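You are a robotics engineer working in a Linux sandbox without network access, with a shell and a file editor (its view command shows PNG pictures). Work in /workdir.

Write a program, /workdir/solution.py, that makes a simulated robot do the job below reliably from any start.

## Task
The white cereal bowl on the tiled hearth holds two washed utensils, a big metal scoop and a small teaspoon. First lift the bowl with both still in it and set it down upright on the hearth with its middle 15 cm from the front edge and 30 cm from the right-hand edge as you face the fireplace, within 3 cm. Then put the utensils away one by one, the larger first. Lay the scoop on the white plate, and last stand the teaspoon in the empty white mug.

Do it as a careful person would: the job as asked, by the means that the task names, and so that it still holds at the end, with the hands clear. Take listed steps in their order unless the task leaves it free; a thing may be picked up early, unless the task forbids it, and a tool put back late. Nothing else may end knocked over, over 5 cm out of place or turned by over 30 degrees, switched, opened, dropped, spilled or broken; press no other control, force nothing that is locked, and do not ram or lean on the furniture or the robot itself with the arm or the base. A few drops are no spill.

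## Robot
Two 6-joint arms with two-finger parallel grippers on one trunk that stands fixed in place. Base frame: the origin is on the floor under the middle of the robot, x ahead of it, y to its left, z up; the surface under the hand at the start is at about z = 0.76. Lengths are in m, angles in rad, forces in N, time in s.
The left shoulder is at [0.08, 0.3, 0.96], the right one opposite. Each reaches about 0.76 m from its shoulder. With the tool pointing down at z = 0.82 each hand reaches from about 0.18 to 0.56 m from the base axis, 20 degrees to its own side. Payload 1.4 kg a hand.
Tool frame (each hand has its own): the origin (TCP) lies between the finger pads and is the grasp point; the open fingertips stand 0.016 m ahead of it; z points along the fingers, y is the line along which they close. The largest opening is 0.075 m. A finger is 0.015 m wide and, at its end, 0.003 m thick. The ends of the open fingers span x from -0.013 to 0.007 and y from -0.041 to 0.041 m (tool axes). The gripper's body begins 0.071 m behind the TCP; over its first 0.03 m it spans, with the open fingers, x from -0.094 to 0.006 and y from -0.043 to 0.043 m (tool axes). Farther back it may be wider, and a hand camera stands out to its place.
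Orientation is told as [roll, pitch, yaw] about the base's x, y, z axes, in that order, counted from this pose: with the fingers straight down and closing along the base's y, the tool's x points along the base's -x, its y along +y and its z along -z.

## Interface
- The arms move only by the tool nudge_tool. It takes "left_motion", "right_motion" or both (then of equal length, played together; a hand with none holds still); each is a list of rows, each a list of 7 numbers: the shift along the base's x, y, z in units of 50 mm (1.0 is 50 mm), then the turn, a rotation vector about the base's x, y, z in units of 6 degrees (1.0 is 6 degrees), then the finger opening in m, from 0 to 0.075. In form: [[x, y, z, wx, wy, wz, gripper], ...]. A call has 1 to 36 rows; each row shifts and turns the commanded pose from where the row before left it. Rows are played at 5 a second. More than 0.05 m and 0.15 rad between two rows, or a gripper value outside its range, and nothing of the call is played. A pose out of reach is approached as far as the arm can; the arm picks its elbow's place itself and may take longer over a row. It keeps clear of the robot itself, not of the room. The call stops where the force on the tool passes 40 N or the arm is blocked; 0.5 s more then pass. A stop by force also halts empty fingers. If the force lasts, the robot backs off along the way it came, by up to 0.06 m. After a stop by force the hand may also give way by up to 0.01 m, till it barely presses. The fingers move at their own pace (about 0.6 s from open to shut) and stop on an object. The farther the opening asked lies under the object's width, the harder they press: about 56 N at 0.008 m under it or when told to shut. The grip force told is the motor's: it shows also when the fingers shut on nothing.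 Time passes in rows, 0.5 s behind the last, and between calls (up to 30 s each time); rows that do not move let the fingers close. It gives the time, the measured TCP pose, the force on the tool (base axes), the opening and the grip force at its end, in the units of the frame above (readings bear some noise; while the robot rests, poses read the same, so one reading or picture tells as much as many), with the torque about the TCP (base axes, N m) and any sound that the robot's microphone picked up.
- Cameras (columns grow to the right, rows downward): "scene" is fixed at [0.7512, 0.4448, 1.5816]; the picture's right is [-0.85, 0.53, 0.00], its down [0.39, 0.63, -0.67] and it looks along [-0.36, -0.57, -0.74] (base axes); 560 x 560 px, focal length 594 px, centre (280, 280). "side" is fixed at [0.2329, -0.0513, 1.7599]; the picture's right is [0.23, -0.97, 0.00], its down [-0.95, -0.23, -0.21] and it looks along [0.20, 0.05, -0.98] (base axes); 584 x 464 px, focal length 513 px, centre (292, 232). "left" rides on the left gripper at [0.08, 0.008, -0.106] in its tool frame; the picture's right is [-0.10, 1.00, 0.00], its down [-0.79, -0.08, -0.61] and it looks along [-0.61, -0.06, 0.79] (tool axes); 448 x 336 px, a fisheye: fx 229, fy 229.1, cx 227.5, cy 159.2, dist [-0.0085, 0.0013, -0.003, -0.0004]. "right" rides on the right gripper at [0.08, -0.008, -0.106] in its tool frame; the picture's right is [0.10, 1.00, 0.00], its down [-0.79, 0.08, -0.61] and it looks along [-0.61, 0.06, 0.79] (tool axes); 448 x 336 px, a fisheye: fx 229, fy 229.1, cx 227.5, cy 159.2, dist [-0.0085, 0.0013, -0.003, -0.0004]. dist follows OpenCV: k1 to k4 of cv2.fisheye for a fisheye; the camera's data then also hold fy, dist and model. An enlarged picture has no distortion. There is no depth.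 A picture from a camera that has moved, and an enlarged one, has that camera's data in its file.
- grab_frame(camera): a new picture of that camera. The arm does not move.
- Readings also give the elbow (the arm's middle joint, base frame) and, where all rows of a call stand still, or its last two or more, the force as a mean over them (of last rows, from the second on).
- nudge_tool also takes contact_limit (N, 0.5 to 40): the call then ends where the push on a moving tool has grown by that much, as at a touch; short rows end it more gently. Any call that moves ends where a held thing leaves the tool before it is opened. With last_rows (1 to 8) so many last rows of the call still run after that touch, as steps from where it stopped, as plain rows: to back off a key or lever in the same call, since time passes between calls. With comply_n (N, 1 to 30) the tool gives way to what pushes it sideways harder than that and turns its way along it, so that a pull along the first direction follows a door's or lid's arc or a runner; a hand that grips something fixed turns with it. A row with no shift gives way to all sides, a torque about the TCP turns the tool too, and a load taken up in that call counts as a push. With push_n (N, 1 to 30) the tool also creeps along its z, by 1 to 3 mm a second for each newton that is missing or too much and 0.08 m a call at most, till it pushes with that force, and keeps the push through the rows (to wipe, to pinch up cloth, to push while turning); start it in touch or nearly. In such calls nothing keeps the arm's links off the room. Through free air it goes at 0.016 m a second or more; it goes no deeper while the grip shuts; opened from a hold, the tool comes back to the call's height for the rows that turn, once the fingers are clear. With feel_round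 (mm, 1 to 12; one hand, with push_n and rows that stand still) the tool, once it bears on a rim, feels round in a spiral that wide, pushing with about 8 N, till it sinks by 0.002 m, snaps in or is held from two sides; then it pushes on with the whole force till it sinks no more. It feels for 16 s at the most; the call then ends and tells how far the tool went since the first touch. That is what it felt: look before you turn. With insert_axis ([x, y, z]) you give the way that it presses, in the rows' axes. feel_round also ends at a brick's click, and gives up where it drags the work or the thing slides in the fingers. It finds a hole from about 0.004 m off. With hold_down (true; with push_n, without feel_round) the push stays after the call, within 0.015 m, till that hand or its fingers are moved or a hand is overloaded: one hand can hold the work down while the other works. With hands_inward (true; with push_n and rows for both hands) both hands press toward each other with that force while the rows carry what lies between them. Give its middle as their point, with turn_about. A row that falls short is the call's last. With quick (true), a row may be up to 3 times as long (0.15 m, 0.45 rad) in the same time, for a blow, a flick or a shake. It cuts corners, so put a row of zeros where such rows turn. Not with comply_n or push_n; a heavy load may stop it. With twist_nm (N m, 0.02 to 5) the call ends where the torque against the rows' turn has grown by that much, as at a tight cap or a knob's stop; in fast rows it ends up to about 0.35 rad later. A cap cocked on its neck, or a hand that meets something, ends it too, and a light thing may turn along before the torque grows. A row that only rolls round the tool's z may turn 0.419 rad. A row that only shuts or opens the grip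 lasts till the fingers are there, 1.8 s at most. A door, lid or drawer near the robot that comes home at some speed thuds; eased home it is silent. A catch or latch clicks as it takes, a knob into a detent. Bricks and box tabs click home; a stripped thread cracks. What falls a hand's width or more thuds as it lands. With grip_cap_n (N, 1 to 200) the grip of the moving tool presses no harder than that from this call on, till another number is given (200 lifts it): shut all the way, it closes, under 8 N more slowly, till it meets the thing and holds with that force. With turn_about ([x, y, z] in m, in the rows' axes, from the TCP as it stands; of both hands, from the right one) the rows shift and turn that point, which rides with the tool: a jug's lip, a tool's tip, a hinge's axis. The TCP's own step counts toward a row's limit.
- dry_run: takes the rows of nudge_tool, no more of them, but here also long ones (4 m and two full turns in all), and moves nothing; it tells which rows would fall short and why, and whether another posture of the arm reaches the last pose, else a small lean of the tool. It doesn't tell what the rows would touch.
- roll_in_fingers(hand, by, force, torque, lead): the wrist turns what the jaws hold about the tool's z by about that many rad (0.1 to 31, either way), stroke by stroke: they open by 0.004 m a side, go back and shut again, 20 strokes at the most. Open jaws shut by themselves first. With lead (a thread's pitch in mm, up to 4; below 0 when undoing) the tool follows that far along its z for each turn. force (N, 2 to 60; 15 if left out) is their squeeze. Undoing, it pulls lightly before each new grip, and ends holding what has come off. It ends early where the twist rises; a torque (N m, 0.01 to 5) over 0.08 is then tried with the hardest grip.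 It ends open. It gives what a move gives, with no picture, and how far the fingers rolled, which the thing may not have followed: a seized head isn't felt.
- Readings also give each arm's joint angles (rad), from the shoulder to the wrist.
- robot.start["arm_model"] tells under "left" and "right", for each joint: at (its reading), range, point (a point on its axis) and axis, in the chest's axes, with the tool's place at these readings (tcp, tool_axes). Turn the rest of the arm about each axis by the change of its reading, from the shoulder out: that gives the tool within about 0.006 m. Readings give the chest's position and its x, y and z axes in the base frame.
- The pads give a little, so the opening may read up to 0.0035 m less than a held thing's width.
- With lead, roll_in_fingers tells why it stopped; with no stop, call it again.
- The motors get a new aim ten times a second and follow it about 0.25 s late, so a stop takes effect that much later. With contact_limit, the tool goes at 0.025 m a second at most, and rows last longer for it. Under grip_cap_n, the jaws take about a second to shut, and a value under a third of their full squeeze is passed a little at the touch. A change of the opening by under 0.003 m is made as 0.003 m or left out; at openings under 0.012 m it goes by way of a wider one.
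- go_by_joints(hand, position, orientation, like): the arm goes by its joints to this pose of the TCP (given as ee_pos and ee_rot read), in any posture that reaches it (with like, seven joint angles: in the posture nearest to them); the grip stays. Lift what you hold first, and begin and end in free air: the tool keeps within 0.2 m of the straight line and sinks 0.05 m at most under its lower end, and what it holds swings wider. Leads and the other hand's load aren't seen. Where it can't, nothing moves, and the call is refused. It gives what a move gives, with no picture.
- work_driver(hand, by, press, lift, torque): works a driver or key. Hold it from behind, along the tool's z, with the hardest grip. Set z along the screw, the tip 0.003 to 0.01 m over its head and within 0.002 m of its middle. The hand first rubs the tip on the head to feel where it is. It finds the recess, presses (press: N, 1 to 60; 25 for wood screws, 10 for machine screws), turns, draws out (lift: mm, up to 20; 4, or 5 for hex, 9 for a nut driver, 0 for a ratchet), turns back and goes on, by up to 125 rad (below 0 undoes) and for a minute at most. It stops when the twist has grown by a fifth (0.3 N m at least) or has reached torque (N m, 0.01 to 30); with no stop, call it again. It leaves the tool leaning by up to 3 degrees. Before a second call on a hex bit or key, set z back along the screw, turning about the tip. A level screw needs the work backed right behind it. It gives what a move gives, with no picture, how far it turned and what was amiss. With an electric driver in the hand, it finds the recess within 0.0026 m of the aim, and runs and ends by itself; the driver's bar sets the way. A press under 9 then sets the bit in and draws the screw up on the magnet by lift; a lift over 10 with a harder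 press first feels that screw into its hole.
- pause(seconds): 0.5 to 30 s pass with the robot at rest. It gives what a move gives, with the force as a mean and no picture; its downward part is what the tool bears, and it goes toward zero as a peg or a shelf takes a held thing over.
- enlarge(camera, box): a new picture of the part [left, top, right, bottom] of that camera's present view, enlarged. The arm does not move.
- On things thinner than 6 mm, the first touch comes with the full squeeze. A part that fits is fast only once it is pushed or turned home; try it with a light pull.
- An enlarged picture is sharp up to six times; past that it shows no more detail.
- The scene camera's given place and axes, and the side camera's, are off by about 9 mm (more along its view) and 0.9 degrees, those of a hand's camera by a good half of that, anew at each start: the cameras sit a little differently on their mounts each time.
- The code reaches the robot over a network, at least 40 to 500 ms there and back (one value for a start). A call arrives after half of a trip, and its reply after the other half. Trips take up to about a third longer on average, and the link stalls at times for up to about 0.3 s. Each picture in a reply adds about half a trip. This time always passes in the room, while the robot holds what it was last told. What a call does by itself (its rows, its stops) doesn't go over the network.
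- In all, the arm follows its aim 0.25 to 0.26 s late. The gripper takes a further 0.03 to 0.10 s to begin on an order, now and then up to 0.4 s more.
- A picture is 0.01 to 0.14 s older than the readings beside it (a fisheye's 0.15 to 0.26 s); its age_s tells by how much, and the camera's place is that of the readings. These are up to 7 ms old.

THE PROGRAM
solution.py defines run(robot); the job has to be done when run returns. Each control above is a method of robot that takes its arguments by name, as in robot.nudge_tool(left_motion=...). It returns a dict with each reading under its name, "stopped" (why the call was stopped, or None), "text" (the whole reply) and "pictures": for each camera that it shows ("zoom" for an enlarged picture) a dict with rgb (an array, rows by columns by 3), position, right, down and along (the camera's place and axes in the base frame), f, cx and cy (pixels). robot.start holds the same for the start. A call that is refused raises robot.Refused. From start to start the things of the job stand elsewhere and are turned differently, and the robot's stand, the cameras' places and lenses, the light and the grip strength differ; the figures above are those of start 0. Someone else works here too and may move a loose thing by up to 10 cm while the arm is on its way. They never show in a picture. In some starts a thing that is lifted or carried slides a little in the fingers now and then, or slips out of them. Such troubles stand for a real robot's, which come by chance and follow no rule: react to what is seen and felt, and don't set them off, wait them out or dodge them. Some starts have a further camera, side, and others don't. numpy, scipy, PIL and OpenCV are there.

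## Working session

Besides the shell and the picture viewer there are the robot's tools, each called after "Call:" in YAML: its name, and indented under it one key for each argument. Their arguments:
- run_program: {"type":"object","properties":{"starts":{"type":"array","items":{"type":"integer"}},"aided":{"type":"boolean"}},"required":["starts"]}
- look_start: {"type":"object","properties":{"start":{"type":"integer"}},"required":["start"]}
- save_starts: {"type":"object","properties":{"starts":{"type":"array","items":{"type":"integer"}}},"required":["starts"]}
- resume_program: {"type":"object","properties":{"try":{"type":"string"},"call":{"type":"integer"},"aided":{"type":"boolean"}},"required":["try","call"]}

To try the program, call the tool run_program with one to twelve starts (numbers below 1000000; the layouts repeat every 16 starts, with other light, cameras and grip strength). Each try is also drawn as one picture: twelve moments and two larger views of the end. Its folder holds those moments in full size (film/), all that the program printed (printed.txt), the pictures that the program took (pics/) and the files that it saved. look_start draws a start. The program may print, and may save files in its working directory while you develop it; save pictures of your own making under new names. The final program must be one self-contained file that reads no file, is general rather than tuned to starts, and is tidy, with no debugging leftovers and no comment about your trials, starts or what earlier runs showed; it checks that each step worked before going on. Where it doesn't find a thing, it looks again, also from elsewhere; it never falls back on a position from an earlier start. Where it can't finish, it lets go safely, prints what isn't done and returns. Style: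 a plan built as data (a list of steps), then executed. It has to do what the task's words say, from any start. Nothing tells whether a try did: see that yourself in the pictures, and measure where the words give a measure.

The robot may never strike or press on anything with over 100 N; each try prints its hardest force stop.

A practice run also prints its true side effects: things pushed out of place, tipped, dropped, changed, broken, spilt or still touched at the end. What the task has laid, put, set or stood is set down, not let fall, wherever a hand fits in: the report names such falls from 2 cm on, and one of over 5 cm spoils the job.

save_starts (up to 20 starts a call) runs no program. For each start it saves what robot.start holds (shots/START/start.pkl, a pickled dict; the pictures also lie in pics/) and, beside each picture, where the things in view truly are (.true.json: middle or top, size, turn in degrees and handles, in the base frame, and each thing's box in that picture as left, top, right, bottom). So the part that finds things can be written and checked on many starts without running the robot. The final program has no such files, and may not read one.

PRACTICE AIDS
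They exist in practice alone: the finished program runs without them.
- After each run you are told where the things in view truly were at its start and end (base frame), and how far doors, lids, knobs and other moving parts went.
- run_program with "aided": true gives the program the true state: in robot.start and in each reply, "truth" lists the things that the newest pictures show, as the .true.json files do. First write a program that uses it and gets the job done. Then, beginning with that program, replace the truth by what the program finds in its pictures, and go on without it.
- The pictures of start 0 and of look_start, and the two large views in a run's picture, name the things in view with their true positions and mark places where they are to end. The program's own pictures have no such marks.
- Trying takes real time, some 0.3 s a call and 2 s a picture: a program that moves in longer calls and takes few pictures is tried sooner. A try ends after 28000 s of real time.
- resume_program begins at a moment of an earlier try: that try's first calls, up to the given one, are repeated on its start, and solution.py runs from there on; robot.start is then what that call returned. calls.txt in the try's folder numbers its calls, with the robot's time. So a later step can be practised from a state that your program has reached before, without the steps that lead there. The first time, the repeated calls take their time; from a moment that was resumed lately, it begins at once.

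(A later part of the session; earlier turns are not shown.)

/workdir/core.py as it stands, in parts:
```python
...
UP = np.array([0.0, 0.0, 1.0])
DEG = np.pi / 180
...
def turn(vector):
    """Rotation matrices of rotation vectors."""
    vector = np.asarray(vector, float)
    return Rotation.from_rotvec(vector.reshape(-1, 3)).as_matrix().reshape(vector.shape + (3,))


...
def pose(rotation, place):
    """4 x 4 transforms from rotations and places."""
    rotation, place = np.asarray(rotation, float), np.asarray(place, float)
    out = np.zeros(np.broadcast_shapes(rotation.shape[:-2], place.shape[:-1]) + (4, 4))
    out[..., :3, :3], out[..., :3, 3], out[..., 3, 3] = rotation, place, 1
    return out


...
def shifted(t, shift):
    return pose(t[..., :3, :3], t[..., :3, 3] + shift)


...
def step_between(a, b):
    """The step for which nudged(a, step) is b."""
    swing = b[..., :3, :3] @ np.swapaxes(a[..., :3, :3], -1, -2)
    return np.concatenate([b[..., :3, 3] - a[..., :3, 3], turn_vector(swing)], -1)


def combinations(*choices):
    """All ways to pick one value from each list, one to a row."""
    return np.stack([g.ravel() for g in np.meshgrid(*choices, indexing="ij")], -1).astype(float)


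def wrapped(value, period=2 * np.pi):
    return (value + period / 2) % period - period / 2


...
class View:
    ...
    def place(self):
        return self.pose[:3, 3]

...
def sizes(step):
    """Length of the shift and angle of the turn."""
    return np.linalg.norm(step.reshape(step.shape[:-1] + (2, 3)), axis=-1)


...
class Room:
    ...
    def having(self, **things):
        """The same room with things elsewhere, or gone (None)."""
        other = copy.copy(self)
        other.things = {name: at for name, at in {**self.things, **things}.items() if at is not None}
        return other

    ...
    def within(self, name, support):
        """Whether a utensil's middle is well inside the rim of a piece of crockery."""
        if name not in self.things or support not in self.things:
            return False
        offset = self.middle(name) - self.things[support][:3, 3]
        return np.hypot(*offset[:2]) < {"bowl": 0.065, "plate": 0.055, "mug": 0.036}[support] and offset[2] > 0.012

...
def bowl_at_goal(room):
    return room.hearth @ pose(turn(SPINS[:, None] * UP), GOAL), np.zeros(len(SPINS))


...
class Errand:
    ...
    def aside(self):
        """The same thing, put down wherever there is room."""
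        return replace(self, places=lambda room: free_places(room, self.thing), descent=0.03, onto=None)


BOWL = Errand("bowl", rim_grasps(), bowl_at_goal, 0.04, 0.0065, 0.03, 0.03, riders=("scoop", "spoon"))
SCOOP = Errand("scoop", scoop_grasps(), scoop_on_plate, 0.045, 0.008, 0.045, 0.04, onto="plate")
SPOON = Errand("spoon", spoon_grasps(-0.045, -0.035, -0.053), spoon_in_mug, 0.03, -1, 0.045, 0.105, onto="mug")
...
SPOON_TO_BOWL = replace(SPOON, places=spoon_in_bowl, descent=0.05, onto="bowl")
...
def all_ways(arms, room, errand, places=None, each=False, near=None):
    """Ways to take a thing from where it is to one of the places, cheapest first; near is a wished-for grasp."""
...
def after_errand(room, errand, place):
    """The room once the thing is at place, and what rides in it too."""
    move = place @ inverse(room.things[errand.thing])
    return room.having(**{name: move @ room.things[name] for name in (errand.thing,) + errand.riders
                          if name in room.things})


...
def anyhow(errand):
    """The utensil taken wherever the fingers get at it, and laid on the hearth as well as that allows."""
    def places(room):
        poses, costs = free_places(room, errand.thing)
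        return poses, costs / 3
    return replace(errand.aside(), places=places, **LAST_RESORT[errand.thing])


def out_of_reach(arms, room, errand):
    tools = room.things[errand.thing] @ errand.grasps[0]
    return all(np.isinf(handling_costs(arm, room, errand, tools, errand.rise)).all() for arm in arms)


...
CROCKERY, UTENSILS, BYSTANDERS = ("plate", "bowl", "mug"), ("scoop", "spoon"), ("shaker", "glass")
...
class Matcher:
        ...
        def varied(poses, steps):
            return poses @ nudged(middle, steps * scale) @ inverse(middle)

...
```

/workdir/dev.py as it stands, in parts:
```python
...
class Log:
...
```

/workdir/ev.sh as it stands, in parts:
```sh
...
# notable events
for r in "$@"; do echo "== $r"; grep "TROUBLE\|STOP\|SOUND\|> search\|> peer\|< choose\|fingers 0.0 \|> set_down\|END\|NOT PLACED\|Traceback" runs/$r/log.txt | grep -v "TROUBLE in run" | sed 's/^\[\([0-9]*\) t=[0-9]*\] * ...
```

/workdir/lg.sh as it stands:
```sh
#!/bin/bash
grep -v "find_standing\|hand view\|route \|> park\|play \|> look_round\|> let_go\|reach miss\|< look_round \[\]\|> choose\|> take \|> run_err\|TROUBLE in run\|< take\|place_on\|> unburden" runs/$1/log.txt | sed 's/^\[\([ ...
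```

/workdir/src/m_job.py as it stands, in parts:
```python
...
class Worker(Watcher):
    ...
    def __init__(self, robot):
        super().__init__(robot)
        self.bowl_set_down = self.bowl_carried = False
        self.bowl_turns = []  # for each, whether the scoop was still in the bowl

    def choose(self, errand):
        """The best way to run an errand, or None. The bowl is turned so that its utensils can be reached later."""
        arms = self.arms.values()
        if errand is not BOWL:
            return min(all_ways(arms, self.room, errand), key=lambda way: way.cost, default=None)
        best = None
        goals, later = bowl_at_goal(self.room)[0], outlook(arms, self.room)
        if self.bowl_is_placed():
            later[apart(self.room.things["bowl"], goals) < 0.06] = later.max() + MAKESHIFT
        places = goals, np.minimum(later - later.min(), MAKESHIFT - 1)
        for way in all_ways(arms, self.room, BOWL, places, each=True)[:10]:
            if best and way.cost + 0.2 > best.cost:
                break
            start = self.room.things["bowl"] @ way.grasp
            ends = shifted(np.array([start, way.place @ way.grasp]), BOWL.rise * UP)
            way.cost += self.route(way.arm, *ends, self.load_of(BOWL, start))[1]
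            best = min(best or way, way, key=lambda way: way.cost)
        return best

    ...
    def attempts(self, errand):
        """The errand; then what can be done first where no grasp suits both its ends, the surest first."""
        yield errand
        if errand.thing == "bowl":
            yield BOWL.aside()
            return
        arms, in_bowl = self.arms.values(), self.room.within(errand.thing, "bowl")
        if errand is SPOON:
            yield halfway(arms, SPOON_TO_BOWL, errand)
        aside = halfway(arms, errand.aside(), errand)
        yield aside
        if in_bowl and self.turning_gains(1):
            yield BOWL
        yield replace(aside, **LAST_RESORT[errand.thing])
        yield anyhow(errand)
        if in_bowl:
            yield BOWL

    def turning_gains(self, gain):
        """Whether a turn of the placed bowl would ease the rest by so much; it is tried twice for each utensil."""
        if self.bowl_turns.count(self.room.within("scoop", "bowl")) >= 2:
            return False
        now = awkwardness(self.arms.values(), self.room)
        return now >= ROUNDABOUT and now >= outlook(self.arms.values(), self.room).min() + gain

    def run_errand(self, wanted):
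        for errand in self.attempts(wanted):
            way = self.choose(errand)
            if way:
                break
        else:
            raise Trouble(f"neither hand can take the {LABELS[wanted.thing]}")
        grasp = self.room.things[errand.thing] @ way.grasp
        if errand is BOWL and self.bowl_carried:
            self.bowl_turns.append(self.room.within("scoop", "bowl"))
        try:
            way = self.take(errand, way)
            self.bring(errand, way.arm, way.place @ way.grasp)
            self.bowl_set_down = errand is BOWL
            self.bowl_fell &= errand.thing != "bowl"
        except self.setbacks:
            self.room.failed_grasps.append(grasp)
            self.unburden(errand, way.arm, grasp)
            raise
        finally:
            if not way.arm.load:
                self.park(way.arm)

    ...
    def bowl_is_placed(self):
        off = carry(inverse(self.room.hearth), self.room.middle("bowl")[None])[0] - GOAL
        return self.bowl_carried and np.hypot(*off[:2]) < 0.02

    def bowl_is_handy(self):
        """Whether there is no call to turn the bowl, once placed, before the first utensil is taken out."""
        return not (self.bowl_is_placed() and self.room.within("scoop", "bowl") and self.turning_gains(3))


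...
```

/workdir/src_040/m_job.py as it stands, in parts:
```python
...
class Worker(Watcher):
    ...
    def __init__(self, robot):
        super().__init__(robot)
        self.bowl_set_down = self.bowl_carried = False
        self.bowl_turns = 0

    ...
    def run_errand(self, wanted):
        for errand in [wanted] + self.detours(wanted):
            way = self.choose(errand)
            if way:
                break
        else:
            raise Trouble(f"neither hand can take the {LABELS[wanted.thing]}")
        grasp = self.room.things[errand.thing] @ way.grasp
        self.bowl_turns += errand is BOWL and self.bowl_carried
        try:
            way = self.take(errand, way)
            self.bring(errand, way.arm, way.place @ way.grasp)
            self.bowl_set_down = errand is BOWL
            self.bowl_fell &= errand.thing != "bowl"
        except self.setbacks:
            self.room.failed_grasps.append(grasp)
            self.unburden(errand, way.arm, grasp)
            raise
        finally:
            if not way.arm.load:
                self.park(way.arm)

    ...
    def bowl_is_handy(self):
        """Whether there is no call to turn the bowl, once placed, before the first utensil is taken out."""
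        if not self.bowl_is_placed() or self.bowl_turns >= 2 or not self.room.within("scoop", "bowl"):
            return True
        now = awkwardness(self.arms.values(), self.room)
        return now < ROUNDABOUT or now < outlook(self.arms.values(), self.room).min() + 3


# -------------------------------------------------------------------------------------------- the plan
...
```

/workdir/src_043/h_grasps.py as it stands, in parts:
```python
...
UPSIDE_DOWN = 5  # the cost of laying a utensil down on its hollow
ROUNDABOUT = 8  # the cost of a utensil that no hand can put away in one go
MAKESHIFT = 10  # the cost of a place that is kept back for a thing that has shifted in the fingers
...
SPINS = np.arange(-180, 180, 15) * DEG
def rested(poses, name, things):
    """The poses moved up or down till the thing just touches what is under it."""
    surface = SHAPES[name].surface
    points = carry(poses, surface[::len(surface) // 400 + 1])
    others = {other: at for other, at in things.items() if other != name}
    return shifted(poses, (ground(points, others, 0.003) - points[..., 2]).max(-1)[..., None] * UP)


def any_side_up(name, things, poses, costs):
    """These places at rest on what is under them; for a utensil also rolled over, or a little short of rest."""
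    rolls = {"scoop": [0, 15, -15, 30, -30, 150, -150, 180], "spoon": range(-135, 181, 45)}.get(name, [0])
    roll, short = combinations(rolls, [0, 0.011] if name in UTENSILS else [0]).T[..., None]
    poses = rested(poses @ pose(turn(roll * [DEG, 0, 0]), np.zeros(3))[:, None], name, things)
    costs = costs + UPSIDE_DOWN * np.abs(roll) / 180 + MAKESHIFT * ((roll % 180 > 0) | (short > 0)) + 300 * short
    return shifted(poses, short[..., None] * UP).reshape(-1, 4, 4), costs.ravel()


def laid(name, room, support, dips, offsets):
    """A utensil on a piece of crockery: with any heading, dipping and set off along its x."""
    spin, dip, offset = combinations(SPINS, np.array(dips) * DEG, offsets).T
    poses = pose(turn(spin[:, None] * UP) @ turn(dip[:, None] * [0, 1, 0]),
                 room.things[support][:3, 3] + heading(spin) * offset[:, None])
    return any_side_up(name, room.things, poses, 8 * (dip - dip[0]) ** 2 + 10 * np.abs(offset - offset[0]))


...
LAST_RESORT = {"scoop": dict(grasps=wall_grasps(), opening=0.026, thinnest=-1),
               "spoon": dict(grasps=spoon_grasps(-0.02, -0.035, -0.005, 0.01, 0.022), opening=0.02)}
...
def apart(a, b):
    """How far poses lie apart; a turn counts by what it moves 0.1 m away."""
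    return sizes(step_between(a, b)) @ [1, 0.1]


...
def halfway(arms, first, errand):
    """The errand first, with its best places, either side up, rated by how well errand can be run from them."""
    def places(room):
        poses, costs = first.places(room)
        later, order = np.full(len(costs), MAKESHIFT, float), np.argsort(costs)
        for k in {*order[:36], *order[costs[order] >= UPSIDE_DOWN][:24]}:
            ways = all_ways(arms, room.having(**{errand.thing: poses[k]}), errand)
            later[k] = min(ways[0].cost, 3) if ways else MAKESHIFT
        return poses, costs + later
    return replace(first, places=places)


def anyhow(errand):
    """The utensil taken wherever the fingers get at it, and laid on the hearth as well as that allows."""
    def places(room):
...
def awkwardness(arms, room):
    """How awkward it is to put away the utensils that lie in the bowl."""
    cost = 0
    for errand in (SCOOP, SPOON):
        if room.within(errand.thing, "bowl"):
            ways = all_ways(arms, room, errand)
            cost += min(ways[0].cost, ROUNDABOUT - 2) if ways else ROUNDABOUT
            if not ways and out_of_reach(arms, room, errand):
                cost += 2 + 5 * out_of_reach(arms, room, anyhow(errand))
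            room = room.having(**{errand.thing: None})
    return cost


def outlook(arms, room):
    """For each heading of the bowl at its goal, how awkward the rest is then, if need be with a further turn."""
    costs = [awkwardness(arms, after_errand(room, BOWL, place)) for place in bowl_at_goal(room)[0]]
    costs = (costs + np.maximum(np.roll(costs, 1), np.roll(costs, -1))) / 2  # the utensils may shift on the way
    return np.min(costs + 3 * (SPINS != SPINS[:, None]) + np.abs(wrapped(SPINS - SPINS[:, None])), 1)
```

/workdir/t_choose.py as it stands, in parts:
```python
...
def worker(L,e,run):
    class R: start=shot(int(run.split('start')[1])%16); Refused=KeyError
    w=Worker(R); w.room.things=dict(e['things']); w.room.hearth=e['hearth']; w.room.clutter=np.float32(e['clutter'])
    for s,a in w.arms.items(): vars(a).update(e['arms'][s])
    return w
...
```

```bash
cd /workdir; for r in $(ls runs | grep "^03[4-9]\|^04"); do [ -f runs/$r/log.txt ] && echo "$r L$(( ${r##*start} % 16 )) $(grep -o '> set_down [a-z]* [lr]' runs/$r/log.txt | sed 's/> set_down //; s/ /:/' | tr '\n' ' ')"; done
```

```text
034_start16 L0 bowl:r scoop:r spoon:r 
034_start21 L5 bowl:r scoop:r spoon:r 
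034_start23 L7 bowl:r scoop:r spoon:r 
034_start27 L11 bowl:l scoop:l spoon:r 
034_start28 L12 bowl:r scoop:r spoon:r 
034_start30 L14 bowl:r scoop:r 
034_start31 L15 bowl:l scoop:r bowl:r spoon:r 
034_start35 L3 bowl:l scoop:l bowl:r spoon:l 
035_start12 L12 bowl:r scoop:r spoon:r 
035_start14 L14 bowl:r scoop:r spoon:r 
035_start23 L7 bowl:r scoop:r spoon:r 
035_start28 L12 bowl:r scoop:r 
035_start30 L14 bowl:r scoop:r spoon:r 
035_start31 L15 bowl:l scoop:r spoon:r 
036_start15 L15 bowl:l scoop:r spoon:r 
036_start29 L13 bowl:r scoop:r spoon:r 
036_start36 L4 bowl:l scoop:l bowl:r spoon:r 
036_start40 L8 bowl:l scoop:r spoon:l 
036_start42 L10 bowl:l scoop:l scoop:l spoon:l 
036_start44 L12 bowl:r scoop:r spoon:r 
037_start32 L0 bowl:r scoop:r spoon:r 
037_start36 L4 bowl:l bowl:r scoop:l spoon:r 
037_start38 L6 bowl:r scoop:r spoon:r 
037_start42 L10 bowl:l bowl:r scoop:l scoop:l spoon:l 
037_start43 L11 bowl:l scoop:l spoon:r 
037_start51 L3 bowl:l bowl:r scoop:l bowl:r bowl:r spoon:l 
038_start100 L4 bowl:l scoop:l spoon:r spoon:r 
038_start101 L5 bowl:r scoop:r spoon:r 
038_start102 L6 bowl:r scoop:r spoon:r 
038_start103 L7 bowl:r scoop:r spoon:r 
038_start42 L10 bowl:l scoop:l spoon:l 
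038_start58 L10 bowl:l bowl:r scoop:l spoon:l 
039_start104 L8 
039_start105 L9 bowl:r scoop:r spoon:r 
039_start106 L10 
039_start107 L11 bowl:l scoop:l spoon:r 
039_start108 L12 bowl:r scoop:r spoon:r 
039_start115 L3 bowl:l bowl:l scoop:l spoon:l 
040_start104 L8 bowl:l scoop:r spoon:r 
040_start106 L10 bowl:l scoop:l spoon:l 
040_start109 L13 bowl:r scoop:r spoon:r 
040_start110 L14 bowl:r scoop:r spoon:r 
040_start111 L15 bowl:r scoop:r spoon:r 
040_start112 L0 bowl:r scoop:r spoon:r 
040_start113 L1 bowl:l scoop:r spoon:r 
040_start114 L2 bowl:r scoop:r spoon:r 
040_start122 L10 bowl:l scoop:l spoon:l 
040_start131 L3 bowl:l bowl:r bowl:r scoop:l bowl:r bowl:r bowl:r bowl:r bowl:r bowl:r bowl:r bowl:r bowl:r 
042_start131 L3 bowl:r bowl:r spoon:r spoon:l spoon:l 
043_start116 L4 bowl:l bowl:r scoop:l spoon:r 
043_start117 L5 bowl:r scoop:r spoon:r 
043_start138 L10 bowl:l scoop:l spoon:r spoon:r 
043_start147 L3 bowl:l bowl:r scoop:l bowl:r bowl:r spoon:l 
043_start154 L10 bowl:l scoop:l spoon:l 
043_start163 L3 bowl:l bowl:r bowl:l scoop:l bowl:r bowl:r spoon:l 
```

```bash
cd /workdir; cat > t_tab.py <<'E'
from t_choose import *
run=sys.argv[1]; L=Log(run)
k,e=[(k,e) for k,e in enumerate(L.log) if e['tag']=='choose'][int(sys.argv[2])]
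w=worker(L,e,run); r=w.room; arms=w.arms.values()
hd=lambda p:np.arctan2(p[1,0],p[0,0])/DEG
print('bowl',hd(r.things['bowl']),'scoop',hd(r.things['scoop']),'spoon',hd(r.things['spoon']))
f=lambda ws:'%s%4.1f'%(ws[0].arm.side[0],ws[0].cost) if ws else '  -  '
for p in bowl_at_goal(r)[0]:
    l=after_errand(r,BOWL,p); m=l.having(scoop=None)
    print('%5.0f'%hd(p),'scoop',f(all_ways(arms,l,SCOOP)),'aside',f(all_ways(arms,l,SCOOP.aside())),'any',f(all_ways(arms,l,anyhow(SCOOP))),'| spoon',f(all_ways(arms,m,SPOON)),'reach',int(not out_of_reach(arms,m,SPOON)),'tobowl',f(all_ways(arms,m,SPOON_TO_BOWL)),'aside',f(all_ways(arms,m,SPOON.aside())),'any',f(all_ways(arms,m,anyhow(SPOON))))
E
OMP_NUM_THREADS=1 python t_tab.py 043_start163 0
```

```text
bowl 0.0 scoop -31.567460196317285 spoon -45.03720452344841
 -136 scoop l 1.6 aside r 1.8 any r 1.6 | spoon   -   reach 1 tobowl   -   aside   -   any r 3.8
 -120 scoop l 1.5 aside r 1.8 any r 1.3 | spoon   -   reach 1 tobowl   -   aside   -   any r 3.8
 -106 scoop l 1.8 aside r 1.8 any r 1.4 | spoon   -   reach 1 tobowl   -   aside   -   any r 3.7
  -90 scoop l 3.1 aside r 3.1 any r 1.7 | spoon   -   reach 1 tobowl   -   aside   -   any r 3.5
  -75 scoop   -   aside   -   any r 1.7 | spoon   -   reach 1 tobowl   -   aside   -   any r 3.4
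  -60 scoop   -   aside   -   any r 1.8 | spoon   -   reach 1 tobowl r 3.4 aside   -   any r 3.4
  -45 scoop   -   aside   -   any r 1.9 | spoon l 3.1 reach 1 tobowl r 3.1 aside   -   any r 3.3
  -31 scoop   -   aside   -   any r 2.0 | spoon l 3.3 reach 1 tobowl r 3.1 aside   -   any r 3.5
  -15 scoop   -   aside   -   any r 1.9 | spoon r 3.0 reach 1 tobowl r 3.0 aside   -   any r 3.4
   -1 scoop   -   aside   -   any r 1.7 | spoon l 1.6 reach 1 tobowl r 3.5 aside l 3.1 any r 3.1
   15 scoop   -   aside   -   any r 1.5 | spoon l 1.3 reach 1 tobowl r 3.8 aside l 2.7 any r 2.8
   29 scoop   -   aside   -   any r 1.3 | spoon l 1.3 reach 1 tobowl   -   aside r 2.3 any r 2.6
   44 scoop   -   aside   -   any r 1.2 | spoon l 2.0 reach 1 tobowl   -   aside r 2.0 any r 2.5
   60 scoop l 2.1 aside   -   any r 1.4 | spoon l 3.0 reach 1 tobowl r 4.3 aside r 2.0 any r 2.3
   74 scoop l 1.3 aside   -   any r 1.4 | spoon l 4.9 reach 1 tobowl r 4.3 aside r 2.0 any r 2.4
   90 scoop l 1.2 aside   -   any r 1.4 | spoon l 4.8 reach 1 tobowl r 4.3 aside r 2.1 any r 2.6
  104 scoop l 1.1 aside   -   any r 1.3 | spoon l 5.8 reach 1 tobowl r 4.3 aside r 2.6 any r 2.8
  120 scoop l 1.0 aside l 2.9 any r 1.3 | spoon r 3.1 reach 1 tobowl r 4.2 aside r 3.2 any r 3.2
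  134 scoop l 1.1 aside l 2.9 any r 1.1 | spoon r 2.8 reach 1 tobowl r 3.9 aside   -   any r 3.4
  150 scoop l 1.2 aside l 2.6 any r 1.1 | spoon r 3.8 reach 1 tobowl   -   aside   -   any l 5.3
  164 scoop l 1.0 aside l 1.8 any r 1.1 | spoon r 3.8 reach 1 tobowl   -   aside   -   any r 6.8
  180 scoop l 1.0 aside r 1.7 any r 1.2 | spoon r 4.6 reach 1 tobowl   -   aside   -   any r 3.8
 -166 scoop l 1.3 aside r 1.7 any r 1.4 | spoon   -   reach 1 tobowl   -   aside   -   any r 3.6
 -151 scoop l 1.6 aside r 1.8 any r 1.4 | spoon   -   reach 1 tobowl   -   aside   -   any r 3.6
```

```bash
cd /workdir; for r in 043_start163 043_start147 037_start51; do ./lg.sh $r 170 | grep "lying s\|choose Way\|set_down" | grep -v "2nd0.00" | cut -c1-150; echo; done
```

```text
20 #15 lying scoop v[8, 9] sc0.61 seen1.49 ag0.72 2nd0.38 (0.786 0.365 0.839 hd-32 dip2 up0.99) ERR(-3 -1 -2) yaw-0 6s
24 #23 lying scoop v[12, 13] sc0.61 seen1.50 ag0.72 2nd0.40 (0.787 0.366 0.839 hd-32 dip2 up0.99) ERR(-3 -1 -2) yaw-0 
24 #24 lying spoon v[12, 13] sc0.28 seen0.51 ag0.85 2nd0.18 (0.748 0.359 0.824 hd-45 dip-2 up1.00) ERR(-2 -3 -0) yaw0 5s
24 < choose Way(left cost8.22 grasp[-0.015 -0.067  0.054] place(0.632 -0.072 0.760 hd-90 dip-0 up1.00)) 13s
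47 > set_down bowl left [ 0.564 -0.055  0.813]
59 #67 lying scoop v[29, 30] sc0.66 seen1.47 ag0.74 2nd0.42 (0.638 -0.119 0.840 hd-121 dip1 up0.99) ERR(2 -1 -2) yaw2 
59 #68 lying spoon v[29, 30] sc0.17 seen0.33 ag0.75 2nd0.10 (0.634 -0.078 0.821 hd-142 dip-2 up0.99) ERR(0 -7 -4) yaw-4 5s
59 < choose Way(right cost5.28 grasp[-0.008 -0.068  0.055] place(0.632 -0.072 0.760 hd-136 dip-0 up1.00)) 8s
79 > set_down bowl right [ 0.589 -0.016  0.812]
92 #111 lying scoop v[46, 47] sc0.60 seen1.43 ag0.70 2nd0.37 (0.600 -0.111 0.838 hd-165 dip1 up0.99) ERR(1 -4 -2) yaw-0 
92 #112 lying spoon v[46, 47] sc0.19 seen0.84 ag0.42 2nd0.08 (0.628 -0.059 0.821 hd-164 dip-2 up-0.83) ERR(-5 12 -3) yaw18 4s
92 < choose Way(left cost2.67 grasp[ 0.003 -0.068  0.054] place(0.632 -0.072 0.760 hd164 dip-0 up1.00)) 6s
113 > set_down bowl left [ 0.652 -0.006  0.809]
125 #155 lying scoop v[63, 64] sc0.51 seen1.43 ag0.62 2nd0.36 (0.583 -0.054 0.838 hd129 dip1 up1.00) ERR(-1 -7 -2) yaw-0 5s
125 #156 lying spoon v[63, 64] sc0.22 seen0.40 ag0.82 2nd0.12 (0.631 -0.071 0.829 hd112 dip2 up-0.96) ERR(-3 -3 4) yaw-2 4s
125 < choose Way(left cost0.64 grasp[0.045 0.    0.   ] place(0.495 0.419 0.801 hd-180 dip-6 up0.99)) 0s
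129 #161 lying scoop v[66, 67, 65] sc0.67 seen1.98 ag0.58 2nd0.38 (0.583 -0.054 0.838 hd129 dip1 up1.00) ERR(-2 -6 -2) yaw-0 5s
147 > set_down scoop left [0.455 0.417 0.807]
160 #203 lying scoop v[80, 81] sc0.61 seen1.44 ag0.76 2nd0.34 (0.497 0.421 0.793 hd179 dip-1 up0.98) ERR(1 -5 -1) yaw1 
162 #204 lying spoon v[82, 83] sc0.71 seen1.43 ag0.83 2nd0.40 (0.634 -0.070 0.828 hd114 dip-3 up-0.95) ERR(-0 -3 3) yaw-1 
162 < choose Way(right cost5.02 grasp[0.004 0.069 0.055] place(0.632 -0.072 0.760 hd120 dip-0 up1.00)) 2s
183 > set_down bowl right [ 0.566 -0.101  0.818]
195 #248 lying scoop v[99, 100] sc0.61 seen1.44 ag0.76 2nd0.35 (0.497 0.421 0.794 hd179 dip-1 up0.98) ERR(1 -5 -1) yaw0 
197 #249 lying spoon v[101, 102] sc0.69 seen1.45 ag0.80 2nd0.44 (0.631 -0.074 0.828 hd63 dip-1 up-0.98) ERR(-1 -4 3) yaw-1 
197 < choose Way(right cost1.49 grasp[-0.067  0.015  0.054] place(0.632 -0.072 0.760 hd44 dip-0 up1.00)) 2s
221 > set_down bowl right [ 0.574 -0.107  0.811]
234 #297 lying scoop v[118, 119] sc0.62 seen1.53 ag0.72 2nd0.31 (0.498 0.421 0.794 hd179 dip-1 up0.99) ERR(2 -6 -0) yaw0 
236 #298 lying spoon v[120, 121] sc0.62 seen1.40 ag0.79 2nd0.41 (0.630 -0.068 0.828 hd-8 dip1 up-0.98) ERR(-2 -4 3) yaw-0 
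236 < choose Way(left cost1.36 grasp[-0.045  0.     0.003] place(0.509 0.139 0.839 hd30 dip90 up0.00)) 0s
240 #303 lying spoon v[123, 124, 122] sc0.73 seen1.70 ag0.73 2nd0.39 (0.628 -0.068 0.828 hd-8 dip1 up-0.97) ERR(-4 -4 3) yaw-0 
258 > set_down spoon left [0.507 0.135 0.884]
270 #367 lying scoop v[137, 138] sc0.60 seen1.44 ag0.75 2nd0.34 (0.496 0.422 0.793 hd179 dip-2 up0.98) ERR(-0 -5 -2) yaw1 
272 #368 lying spoon v[139, 140] sc0.01 seen0.77 ag0.18 2nd0.03 (0.489 0.180 0.763 hd-126 dip3 up0.86) ERR(-40 20 -70) yaw21 4s

20 #15 lying scoop v[8, 9] sc0.55 seen1.48 ag0.67 2nd0.35 (0.794 0.368 0.839 hd-31 dip2 up0.99) ERR(-3 -0 -2) yaw0 6s
24 #24 lying scoop v[12, 13] sc0.55 seen1.48 ag0.67 2nd0.35 (0.794 0.368 0.839 hd-32 dip2 up0.99) ERR(-3 -0 -2) yaw-0 6s
24 #25 lying spoon v[12, 13] sc0.31 seen0.84 ag0.71 2nd0.16 (0.756 0.361 0.819 hd-45 dip-8 up0.96) ERR(-1 -2 -5) yaw1 5s
24 < choose Way(left cost7.44 grasp[-0.003 -0.068  0.054] place(0.642 -0.068 0.760 hd-106 dip-0 up1.00)) 10s
46 #49 lying scoop v[20, 21] sc0.66 seen1.52 ag0.74 2nd0.40 (0.798 0.360 0.838 hd-16 dip2 up1.00) ERR(-3 -1 -2) yaw-0 6s
46 #50 lying spoon v[20, 21] sc0.35 seen0.80 ag0.74 2nd0.22 (0.750 0.341 0.821 hd-41 dip-7 up0.99) ERR(-0 -4 -5) yaw0 
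46 < choose Way(left cost8.30 grasp[-0.047 -0.05   0.055] place(0.642 -0.068 0.760 hd-60 dip-0 up1.00)) 12s
68 > set_down bowl left [ 0.572 -0.055  0.815]
81 #94 lying scoop v[37, 38] sc0.73 seen1.51 ag0.79 2nd0.48 (0.687 -0.099 0.839 hd-71 dip2 up0.99) ERR(0 -1 0) yaw-1 
81 #95 lying spoon v[37, 38] sc0.22 seen0.40 ag0.84 2nd0.14 (0.644 -0.066 0.821 hd-94 dip-5 up0.98) ERR(-4 -4 -4) yaw2 4s
81 < choose Way(right cost4.52 grasp[-0.02  -0.065  0.054] place(0.642 -0.068 0.760 hd-136 dip-0 up1.00)) 7s
101 > set_down bowl right [ 0.606 -0.006  0.814]
112 #134 lying scoop v[54, 55] sc0.59 seen1.55 ag0.68 2nd0.41 (0.632 -0.120 0.838 hd-141 dip2 up0.98) ERR(2 -3 -1) yaw-1 
112 #135 lying spoon v[54, 55] sc0.24 seen0.53 ag0.72 2nd0.15 (0.641 -0.060 0.825 hd-160 dip-7 up-0.86) ERR(-4 6 -0) yaw7 4s
112 < choose Way(left cost1.21 grasp[0.045 0.    0.   ] place(0.537 0.388 0.816 hd-75 dip-14 up0.97)) 0s
116 #140 lying scoop v[57, 58, 56] sc0.64 seen1.97 ag0.60 2nd0.36 (0.631 -0.118 0.836 hd-142 dip3 up0.98) ERR(1 -2 -3) yaw-2 5s
133 > set_down scoop left [0.552 0.334 0.829]
145 #177 lying scoop v[71, 72] sc0.63 seen1.40 ag0.79 2nd0.39 (0.549 0.378 0.789 hd-70 dip-1 up0.96) ERR(0 -1 -1) yaw-1 6s
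147 #178 lying spoon v[73, 74] sc0.59 seen1.55 ag0.69 2nd0.40 (0.646 -0.066 0.828 hd-169 dip-3 up-0.87) ERR(1 -0 3) yaw-1 
147 < choose Way(right cost3.81 grasp[-0.032 -0.06   0.054] place(0.642 -0.068 0.760 hd-45 dip-0 up1.00)) 2s
168 > set_down bowl right [ 0.573 -0.069  0.812]
180 #222 lying scoop v[90, 91] sc0.64 seen1.41 ag0.79 2nd0.39 (0.549 0.378 0.789 hd-70 dip-1 up0.96) ERR(0 -1 -2) yaw-1 
182 #223 lying spoon v[92, 93] sc0.62 seen1.40 ag0.77 2nd0.34 (0.646 -0.067 0.824 hd-95 dip-0 up-1.00) ERR(-2 -2 -1) yaw-1 
182 < choose Way(right cost1.36 grasp[-0.067 -0.016  0.055] place(0.642 -0.068 0.760 hd-1 dip-0 up1.00)) 2s
203 > set_down bowl right [ 0.572 -0.083  0.815]
214 #267 lying scoop v[109, 110] sc0.63 seen1.41 ag0.78 2nd0.40 (0.548 0.379 0.788 hd-71 dip-1 up0.96) ERR(-0 -0 -2) yaw-1 
216 #268 lying spoon v[111, 112] sc0.65 seen1.39 ag0.82 2nd0.42 (0.641 -0.069 0.829 hd-33 dip-2 up-0.90) ERR(-3 -5 4) yaw-1 
216 < choose Way(left cost1.72 grasp[-0.035  0.     0.003] place(0.516 0.141 0.839 hd30 dip90 up0.00)) 0s
220 #273 lying spoon v[114, 115, 113] sc0.70 seen1.67 ag0.73 2nd0.37 (0.641 -0.069 0.829 hd-33 dip-1 up-0.93) ERR(-3 -4 4) yaw-1 
238 > set_down spoon left [0.51  0.136 0.872]
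251 #337 lying scoop v[128, 129] sc0.64 seen1.41 ag0.79 2nd0.40 (0.549 0.378 0.789 hd-70 dip-1 up0.96) ERR(0 -1 -1) yaw-1 

20 #15 lying scoop v[8, 9] sc0.59 seen1.49 ag0.70 2nd0.37 (0.792 0.367 0.839 hd-31 dip2 up0.99) ERR(-3 -0 -2) yaw0 6s
24 #23 lying scoop v[12, 13] sc0.59 seen1.49 ag0.70 2nd0.36 (0.792 0.367 0.839 hd-31 dip2 up0.99) ERR(-3 -1 -2) yaw0 
24 #24 lying spoon v[12, 13] sc0.34 seen0.87 ag0.72 2nd0.18 (0.751 0.358 0.822 hd-43 dip-6 up0.99) ERR(-3 -4 -2) yaw3 4s
24 < choose Way(left cost7.74 grasp[-0.003 -0.068  0.054] place(0.638 -0.072 0.760 hd-106 dip-0 up1.00)) 11s
47 > set_down bowl left [ 0.572 -0.049  0.812]
59 #65 lying scoop v[29, 30] sc0.54 seen1.52 ag0.64 2nd0.33 (0.629 -0.112 0.839 hd-135 dip2 up0.98) ERR(2 -2 -3) yaw0 5s
59 #66 lying spoon v[29, 30] sc0.31 seen0.70 ag0.66 2nd0.16 (0.629 -0.064 0.820 hd-141 dip-8 up0.98) ERR(-7 5 -4) yaw11 4s
59 < choose Way(right cost3.36 grasp[ 0.004 -0.069  0.055] place(0.638 -0.072 0.760 hd-120 dip-0 up1.00)) 5s
74 > set_down bowl right [ 0.571 -0.043  0.818]
86 #99 lying scoop v[41, 42] sc0.64 seen1.53 ag0.70 2nd0.41 (0.625 -0.118 0.838 hd-140 dip2 up0.99) ERR(1 -2 -2) yaw0 
86 #100 lying spoon v[41, 42] sc0.26 seen0.76 ag0.54 2nd0.12 (0.631 -0.066 0.822 hd-145 dip-4 up0.99) ERR(-8 9 -2) yaw15 5s
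86 < choose Way(left cost1.37 grasp[0.065 0.    0.   ] place(0.537 0.377 0.796 hd-75 dip-6 up0.99)) 0s
90 #105 lying scoop v[44, 45, 43] sc0.64 seen1.89 ag0.60 2nd0.35 (0.624 -0.118 0.836 hd-141 dip3 up0.98) ERR(0 -1 -3) yaw-1 6s
108 > set_down scoop left [0.554 0.312 0.806]
121 #145 lying scoop v[58, 59] sc0.69 seen1.31 ag0.82 2nd0.39 (0.544 0.375 0.788 hd-74 dip-3 up0.97) ERR(0 -0 -3) yaw1 
123 #146 lying spoon v[60, 61] sc0.73 seen1.47 ag0.81 2nd0.46 (0.639 -0.078 0.823 hd-160 dip-7 up0.99) ERR(-0 -3 -2) yaw1 
123 < choose Way(right cost5.01 grasp[ 0.004 -0.069  0.055] place(0.638 -0.072 0.760 hd-75 dip-0 up1.00)) 1s
144 > set_down bowl right [ 0.569 -0.096  0.817]
155 #190 lying scoop v[77, 78] sc0.68 seen1.32 ag0.81 2nd0.38 (0.544 0.376 0.788 hd-74 dip-2 up0.97) ERR(-0 -0 -3) yaw1 
157 #191 lying spoon v[79, 80] sc0.58 seen1.33 ag0.79 2nd0.37 (0.633 -0.076 0.823 hd-113 dip-4 up0.98) ERR(-2 -4 -1) yaw-0 
157 < choose Way(right cost1.50 grasp[-0.067 -0.015  0.054] place(0.638 -0.072 0.760 hd-1 dip-0 up1.00)) 2s
178 > set_down bowl right [ 0.568 -0.082  0.814]
189 #235 lying scoop v[96, 97] sc0.68 seen1.31 ag0.80 2nd0.37 (0.544 0.376 0.788 hd-74 dip-2 up0.97) ERR(-0 0 -4) yaw1 
191 #236 lying spoon v[98, 99] sc0.69 seen1.33 ag0.86 2nd0.38 (0.634 -0.073 0.823 hd-40 dip-6 up0.98) ERR(-2 -3 -1) yaw1 
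191 < choose Way(left cost1.42 grasp[-0.045  0.     0.003] place(0.515 0.141 0.839 hd-120 dip90 up0.00)) 0s
195 #241 lying spoon v[101, 102, 100] sc0.82 seen1.62 ag0.82 2nd0.38 (0.635 -0.073 0.823 hd-40 dip-6 up0.99) ERR(-2 -3 -1) yaw1 
213 > set_down spoon left [0.514 0.134 0.886]
225 #305 lying scoop v[115, 116] sc0.67 seen1.32 ag0.79 2nd0.37 (0.544 0.376 0.788 hd-74 dip-2 up0.97) ERR(-0 -0 -3) yaw1 
227 #306 lying spoon v[117, 118] sc-0.03 seen0.73 ag0.11 2nd0.02 (0.492 0.185 0.769 hd-123 dip-9 up0.84) ERR(-33 21 -63) yaw-20 5s
```

```bash
cd /workdir; cat > /tmp/e.py <<'E'
from ed import *
s=open('src/h_grasps.py').read()
a=s.index('def any_side_up('); b=s.index('def laid(')
s=s[:a]+'''def varied(name, things, poses, costs, rolls, surcharge):
    """These places at rest on what is under them; for a utensil also rolled, or a little short of rest."""
    roll, short = combinations(rolls, [0, 0.011] if name in UTENSILS else [0]).T[..., None]
    poses = rested(poses @ pose(turn(roll * [DEG, 0, 0]), np.zeros(3))[:, None], name, things)
    costs = costs + UPSIDE_DOWN * np.abs(roll) / 180 + surcharge * ((roll % 180 > 0) | (short > 0)) + 300 * short
    return shifted(poses, short[..., None] * UP).reshape(-1, 4, 4), costs.ravel()


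def any_side_up(name, things, poses, costs):
    rolls = {"scoop": [0, 15, -15, 30, -30, 150, -150, 180], "spoon": range(-135, 181, 45)}.get(name, [0])
    return varied(name, things, poses, costs, rolls, MAKESHIFT)


'''+s[b:]
s=s.replace('''            later[k] = min(ways[0].cost, 3) if ways else MAKESHIFT
        return poses, costs + later
''','''            later[k] = min(ways[0].cost, 3) if ways else MAKESHIFT
        good, costs = later < MAKESHIFT, costs + later
        if first.thing == "spoon" and first.onto is None and good.any():
            more = varied("spoon", {}, poses[good], costs[good], [0, 45, -45], 0)
            return np.r_[poses, more[0]], np.r_[costs, more[1]]
        return poses, costs
''')
s=s.replace('''            cost += min(ways[0].cost, ROUNDABOUT - 2) if ways else ROUNDABOUT
''','''            cost += min(ways[0].cost, ROUNDABOUT - 2) if ways else ROUNDABOUT + 4 * (errand is SCOOP)
''')
a=s.index('def outlook(')
s=s[:a]+'''def prospects(arms, room):
    """For each heading of the bowl at its goal, how awkward the rest is then."""
    costs = [awkwardness(arms, after_errand(room, BOWL, place)) for place in bowl_at_goal(room)[0]]
    return (costs + np.maximum(np.roll(costs, 1), np.roll(costs, -1))) / 2  # the utensils may shift on the way


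def turning_costs(angles):
    """A hand turns the bowl by about a right angle at a time."""
    return 4 * np.ceil(np.abs(angles) / (95 * DEG)) + np.abs(angles)
'''
open('src/h_grasps.py','w').write(s)
s=open('src/m_job.py').read()
s=s.replace('''        goals, later = bowl_at_goal(self.room)[0], outlook(arms, self.room)
        if self.bowl_is_placed():
            later[apart(self.room.things["bowl"], goals) < 0.06] = later.max() + MAKESHIFT
''','''        goals = bowl_at_goal(self.room)[0]
        later = np.min(prospects(arms, self.room) + turning_costs(wrapped(SPINS - SPINS[:, None])), 1)
        if self.bowl_is_placed():
            later[apart(self.room.things["bowl"], goals) < 0.045] = np.inf
''')
a=s.index('        arms, in_bowl = self.arms.values()'); b=s.index('    def run_errand(')
s=s[:a]+'''        if errand is SPOON:
            yield halfway(self.arms.values(), SPOON_TO_BOWL, errand)
        aside = halfway(self.arms.values(), errand.aside(), errand)
        yield from (aside, replace(aside, **LAST_RESORT[errand.thing]), anyhow(errand))
        if self.room.within(errand.thing, "bowl"):
            yield BOWL

'''+s[b:]
s=s.replace('''        if errand is BOWL and self.bowl_carried:
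            self.bowl_turns.append(self.room.within("scoop", "bowl"))
''','''        self.bowl_turns += errand is BOWL and self.bowl_carried
''').replace('self.bowl_turns = []  # for each, whether the scoop was still in the bowl','self.bowl_turns = 0')
s=s.replace('''        return not (self.bowl_is_placed() and self.room.within("scoop", "bowl") and self.turning_gains(3))
''','''        if not self.bowl_is_placed() or self.bowl_turns >= 2 or not self.room.within("scoop", "bowl"):
            return True
        arms, goals = self.arms.values(), bowl_at_goal(self.room)[0]
        now, angles = awkwardness(arms, self.room), sizes(step_between(self.room.things["bowl"], goals))[:, 1]
        return now < ROUNDABOUT or now < np.min(prospects(arms, self.room) + turning_costs(angles))
''')
open('src/m_job.py','w').write(s)
E
python /tmp/e.py; python build.py dbgmix.py; grep -n "outlook" src/*.py dbg.py dbgmix.py; cat > t_det.py <<'E'
from t_choose import *
for spec in sys.argv[1:]:
 run,ns=spec.split(':'); L=Log(run)
 ch=[(k,e) for k,e in enumerate(L.log) if e['tag']=='choose']
 for n in ns.split(','):
  k,e=ch[int(n)]
  w=worker(L,e,run); r=w.room; arms=w.arms.values(); w.bowl_carried=int(n)>0
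  hd=lambda p:round(np.arctan2(p[1,0],p[0,0])/DEG)
  print(run,k,'bowl',hd(r.things['bowl']),'placed',w.bowl_is_placed(),'spoon',hd(r.things['spoon']),'scoop in',r.within('scoop','bowl'),'handy',w.bowl_is_handy())
  wanted=BOWL if not w.bowl_is_placed() or not w.bowl_is_handy() else SCOOP if r.within('scoop','bowl') else SPOON
  for i,er in enumerate(w.attempts(wanted)):
    t=time.time(); x=w.choose(er)
    if x: print('   ',wanted.thing,i,x.arm.side,round(x.cost,2),x.grasp[:3,3],hd(x.place),x.place[:3,3],'up',x.place[2,2].round(2),'tool z',(r.things[er.thing]@x.grasp)[:3,2],round(time.time()-t)); break
E
OMP_NUM_THREADS=1 python t_det.py 043_start163:0,1,2,4,8 043_start147:0,1,2,4,8 037_start51:0,1,3 040_start131:0,1,4,10 043_start116:0,1
```

```text
043_start163 25 bowl 0 placed False spoon -45 scoop in True handy True
    bowl 0 left 9.83 [-0.003 -0.068  0.054] -106 [ 0.632 -0.072  0.76 ] up 1.0 tool z [ 0.866  0.179 -0.467] 8
043_start163 69 bowl -90 placed True spoon -142 scoop in True handy True
    scoop 0 left 2.61 [0.065 0.    0.   ] -30 [0.542 0.406 0.818] up 0.97 tool z [ 0.568 -0.729 -0.381] 0
043_start163 113 bowl -136 placed True spoon 172 scoop in True handy True
    scoop 0 left 1.33 [0.055 0.    0.   ] -105 [0.511 0.385 0.816] up 0.97 tool z [ 0.637 -0.39  -0.665] 0
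043_start163 205 bowl 164 placed True spoon 114 scoop in False handy True
    spoon 3 left 14.67 [ 0.03  -0.007 -0.004] 120 [ 0.45  -0.     0.765] up -0.71 tool z [ 0.573 -0.413 -0.708] 4
043_start163 250 bowl 119 placed True spoon 63 scoop in False handy True
    spoon 2 right 12.22 [-0.049 -0.008 -0.005] 30 [ 0.5   -0.     0.765] up -0.71 tool z [ 0.62   0.089 -0.779] 4
043_start147 26 bowl 0 placed False spoon -45 scoop in True handy True
    bowl 0 left 7.34 [-0.003 -0.068  0.054] -106 [ 0.642 -0.068  0.76 ] up 1.0 tool z [ 0.866  0.179 -0.467] 6
043_start147 51 bowl 0 placed False spoon -41 scoop in True handy True
    bowl 0 left 9.44 [-0.047 -0.05   0.055] -31 [ 0.642 -0.068  0.76 ] up 1.0 tool z [ 0.669 -0.204 -0.715] 9
043_start147 96 bowl -60 placed True spoon -94 scoop in True handy False
    bowl 0 right 4.51 [-0.02  -0.065  0.054] -136 [ 0.642 -0.068  0.76 ] up 1.0 tool z [ 0.096  0.794 -0.6  ] 7
043_start147 179 bowl -136 placed True spoon -169 scoop in False handy True
    spoon 3 left 12.24 [ 0.03  -0.    -0.007] 120 [ 0.45  -0.     0.766] up -1.0 tool z [ 0.665 -0.25  -0.704] 4
043_start147 224 bowl -61 placed True spoon -95 scoop in False handy True
    spoon 2 right 13.05 [-0.027  0.007 -0.004] -60 [ 0.45 -0.    0.77] up -0.71 tool z [ 0.579  0.597 -0.555] 4
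037_start51 25 bowl 0 placed False spoon -43 scoop in True handy True
    bowl 0 left 7.9 [-0.003 -0.068  0.054] -106 [ 0.638 -0.072  0.76 ] up 1.0 tool z [ 0.866  0.179 -0.467] 6
037_start51 67 bowl -105 placed True spoon -141 scoop in True handy True
    scoop 0 left 1.79 [0.065 0.    0.   ] -75 [0.537 0.377 0.796] up 0.99 tool z [ 0.554 -0.527 -0.644] 0
037_start51 147 bowl -121 placed True spoon -160 scoop in False handy True
    spoon 2 left 7.58 [-0.027 -0.007  0.01 ] 120 [0.4   0.05  0.769] up 0.71 tool z [ 0.721 -0.305 -0.622] 4
040_start131 28 bowl 0 placed False spoon -25 scoop in True handy True
    bowl 0 left 10.13 [-0.003 -0.068  0.054] -105 [ 0.638 -0.083  0.76 ] up 1.0 tool z [ 0.866  0.179 -0.467] 8
040_start131 75 bowl -90 placed True spoon -140 scoop in True handy True
    scoop 0 left 2.93 [0.065 0.    0.   ] -30 [0.542 0.395 0.818] up 0.97 tool z [ 0.614 -0.681 -0.398] 0
040_start131 223 bowl -120 placed True spoon -157 scoop in False handy True
    spoon 3 left 7.61 [-0.001 -0.008  0.011] -90 [0.4   0.1   0.769] up 0.71 tool z [ 0.469 -0.41  -0.782] 5
040_start131 298 bowl -45 placed True spoon -106 scoop in False handy True
    spoon 3 right 14.42 [ 0.018  0.005 -0.005] 120 [ 0.45 -0.05  0.77] up -0.71 tool z [ 0.43   0.292 -0.854] 5
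043_start116 26 bowl 0 placed False spoon -89 scoop in True handy True
    bowl 0 left 7.88 [-0.054  0.041  0.054] -75 [ 0.502 -0.2    0.76 ] up 1.0 tool z [ 0.669  0.439 -0.6  ] 9
043_start116 69 bowl -60 placed True spoon -150 scoop in True handy False
    bowl 0 right 1.5 [-0.041 -0.055  0.055] -150 [ 0.502 -0.2    0.76 ] up 1.0 tool z [ 0.392  0.439 -0.809] 9
```

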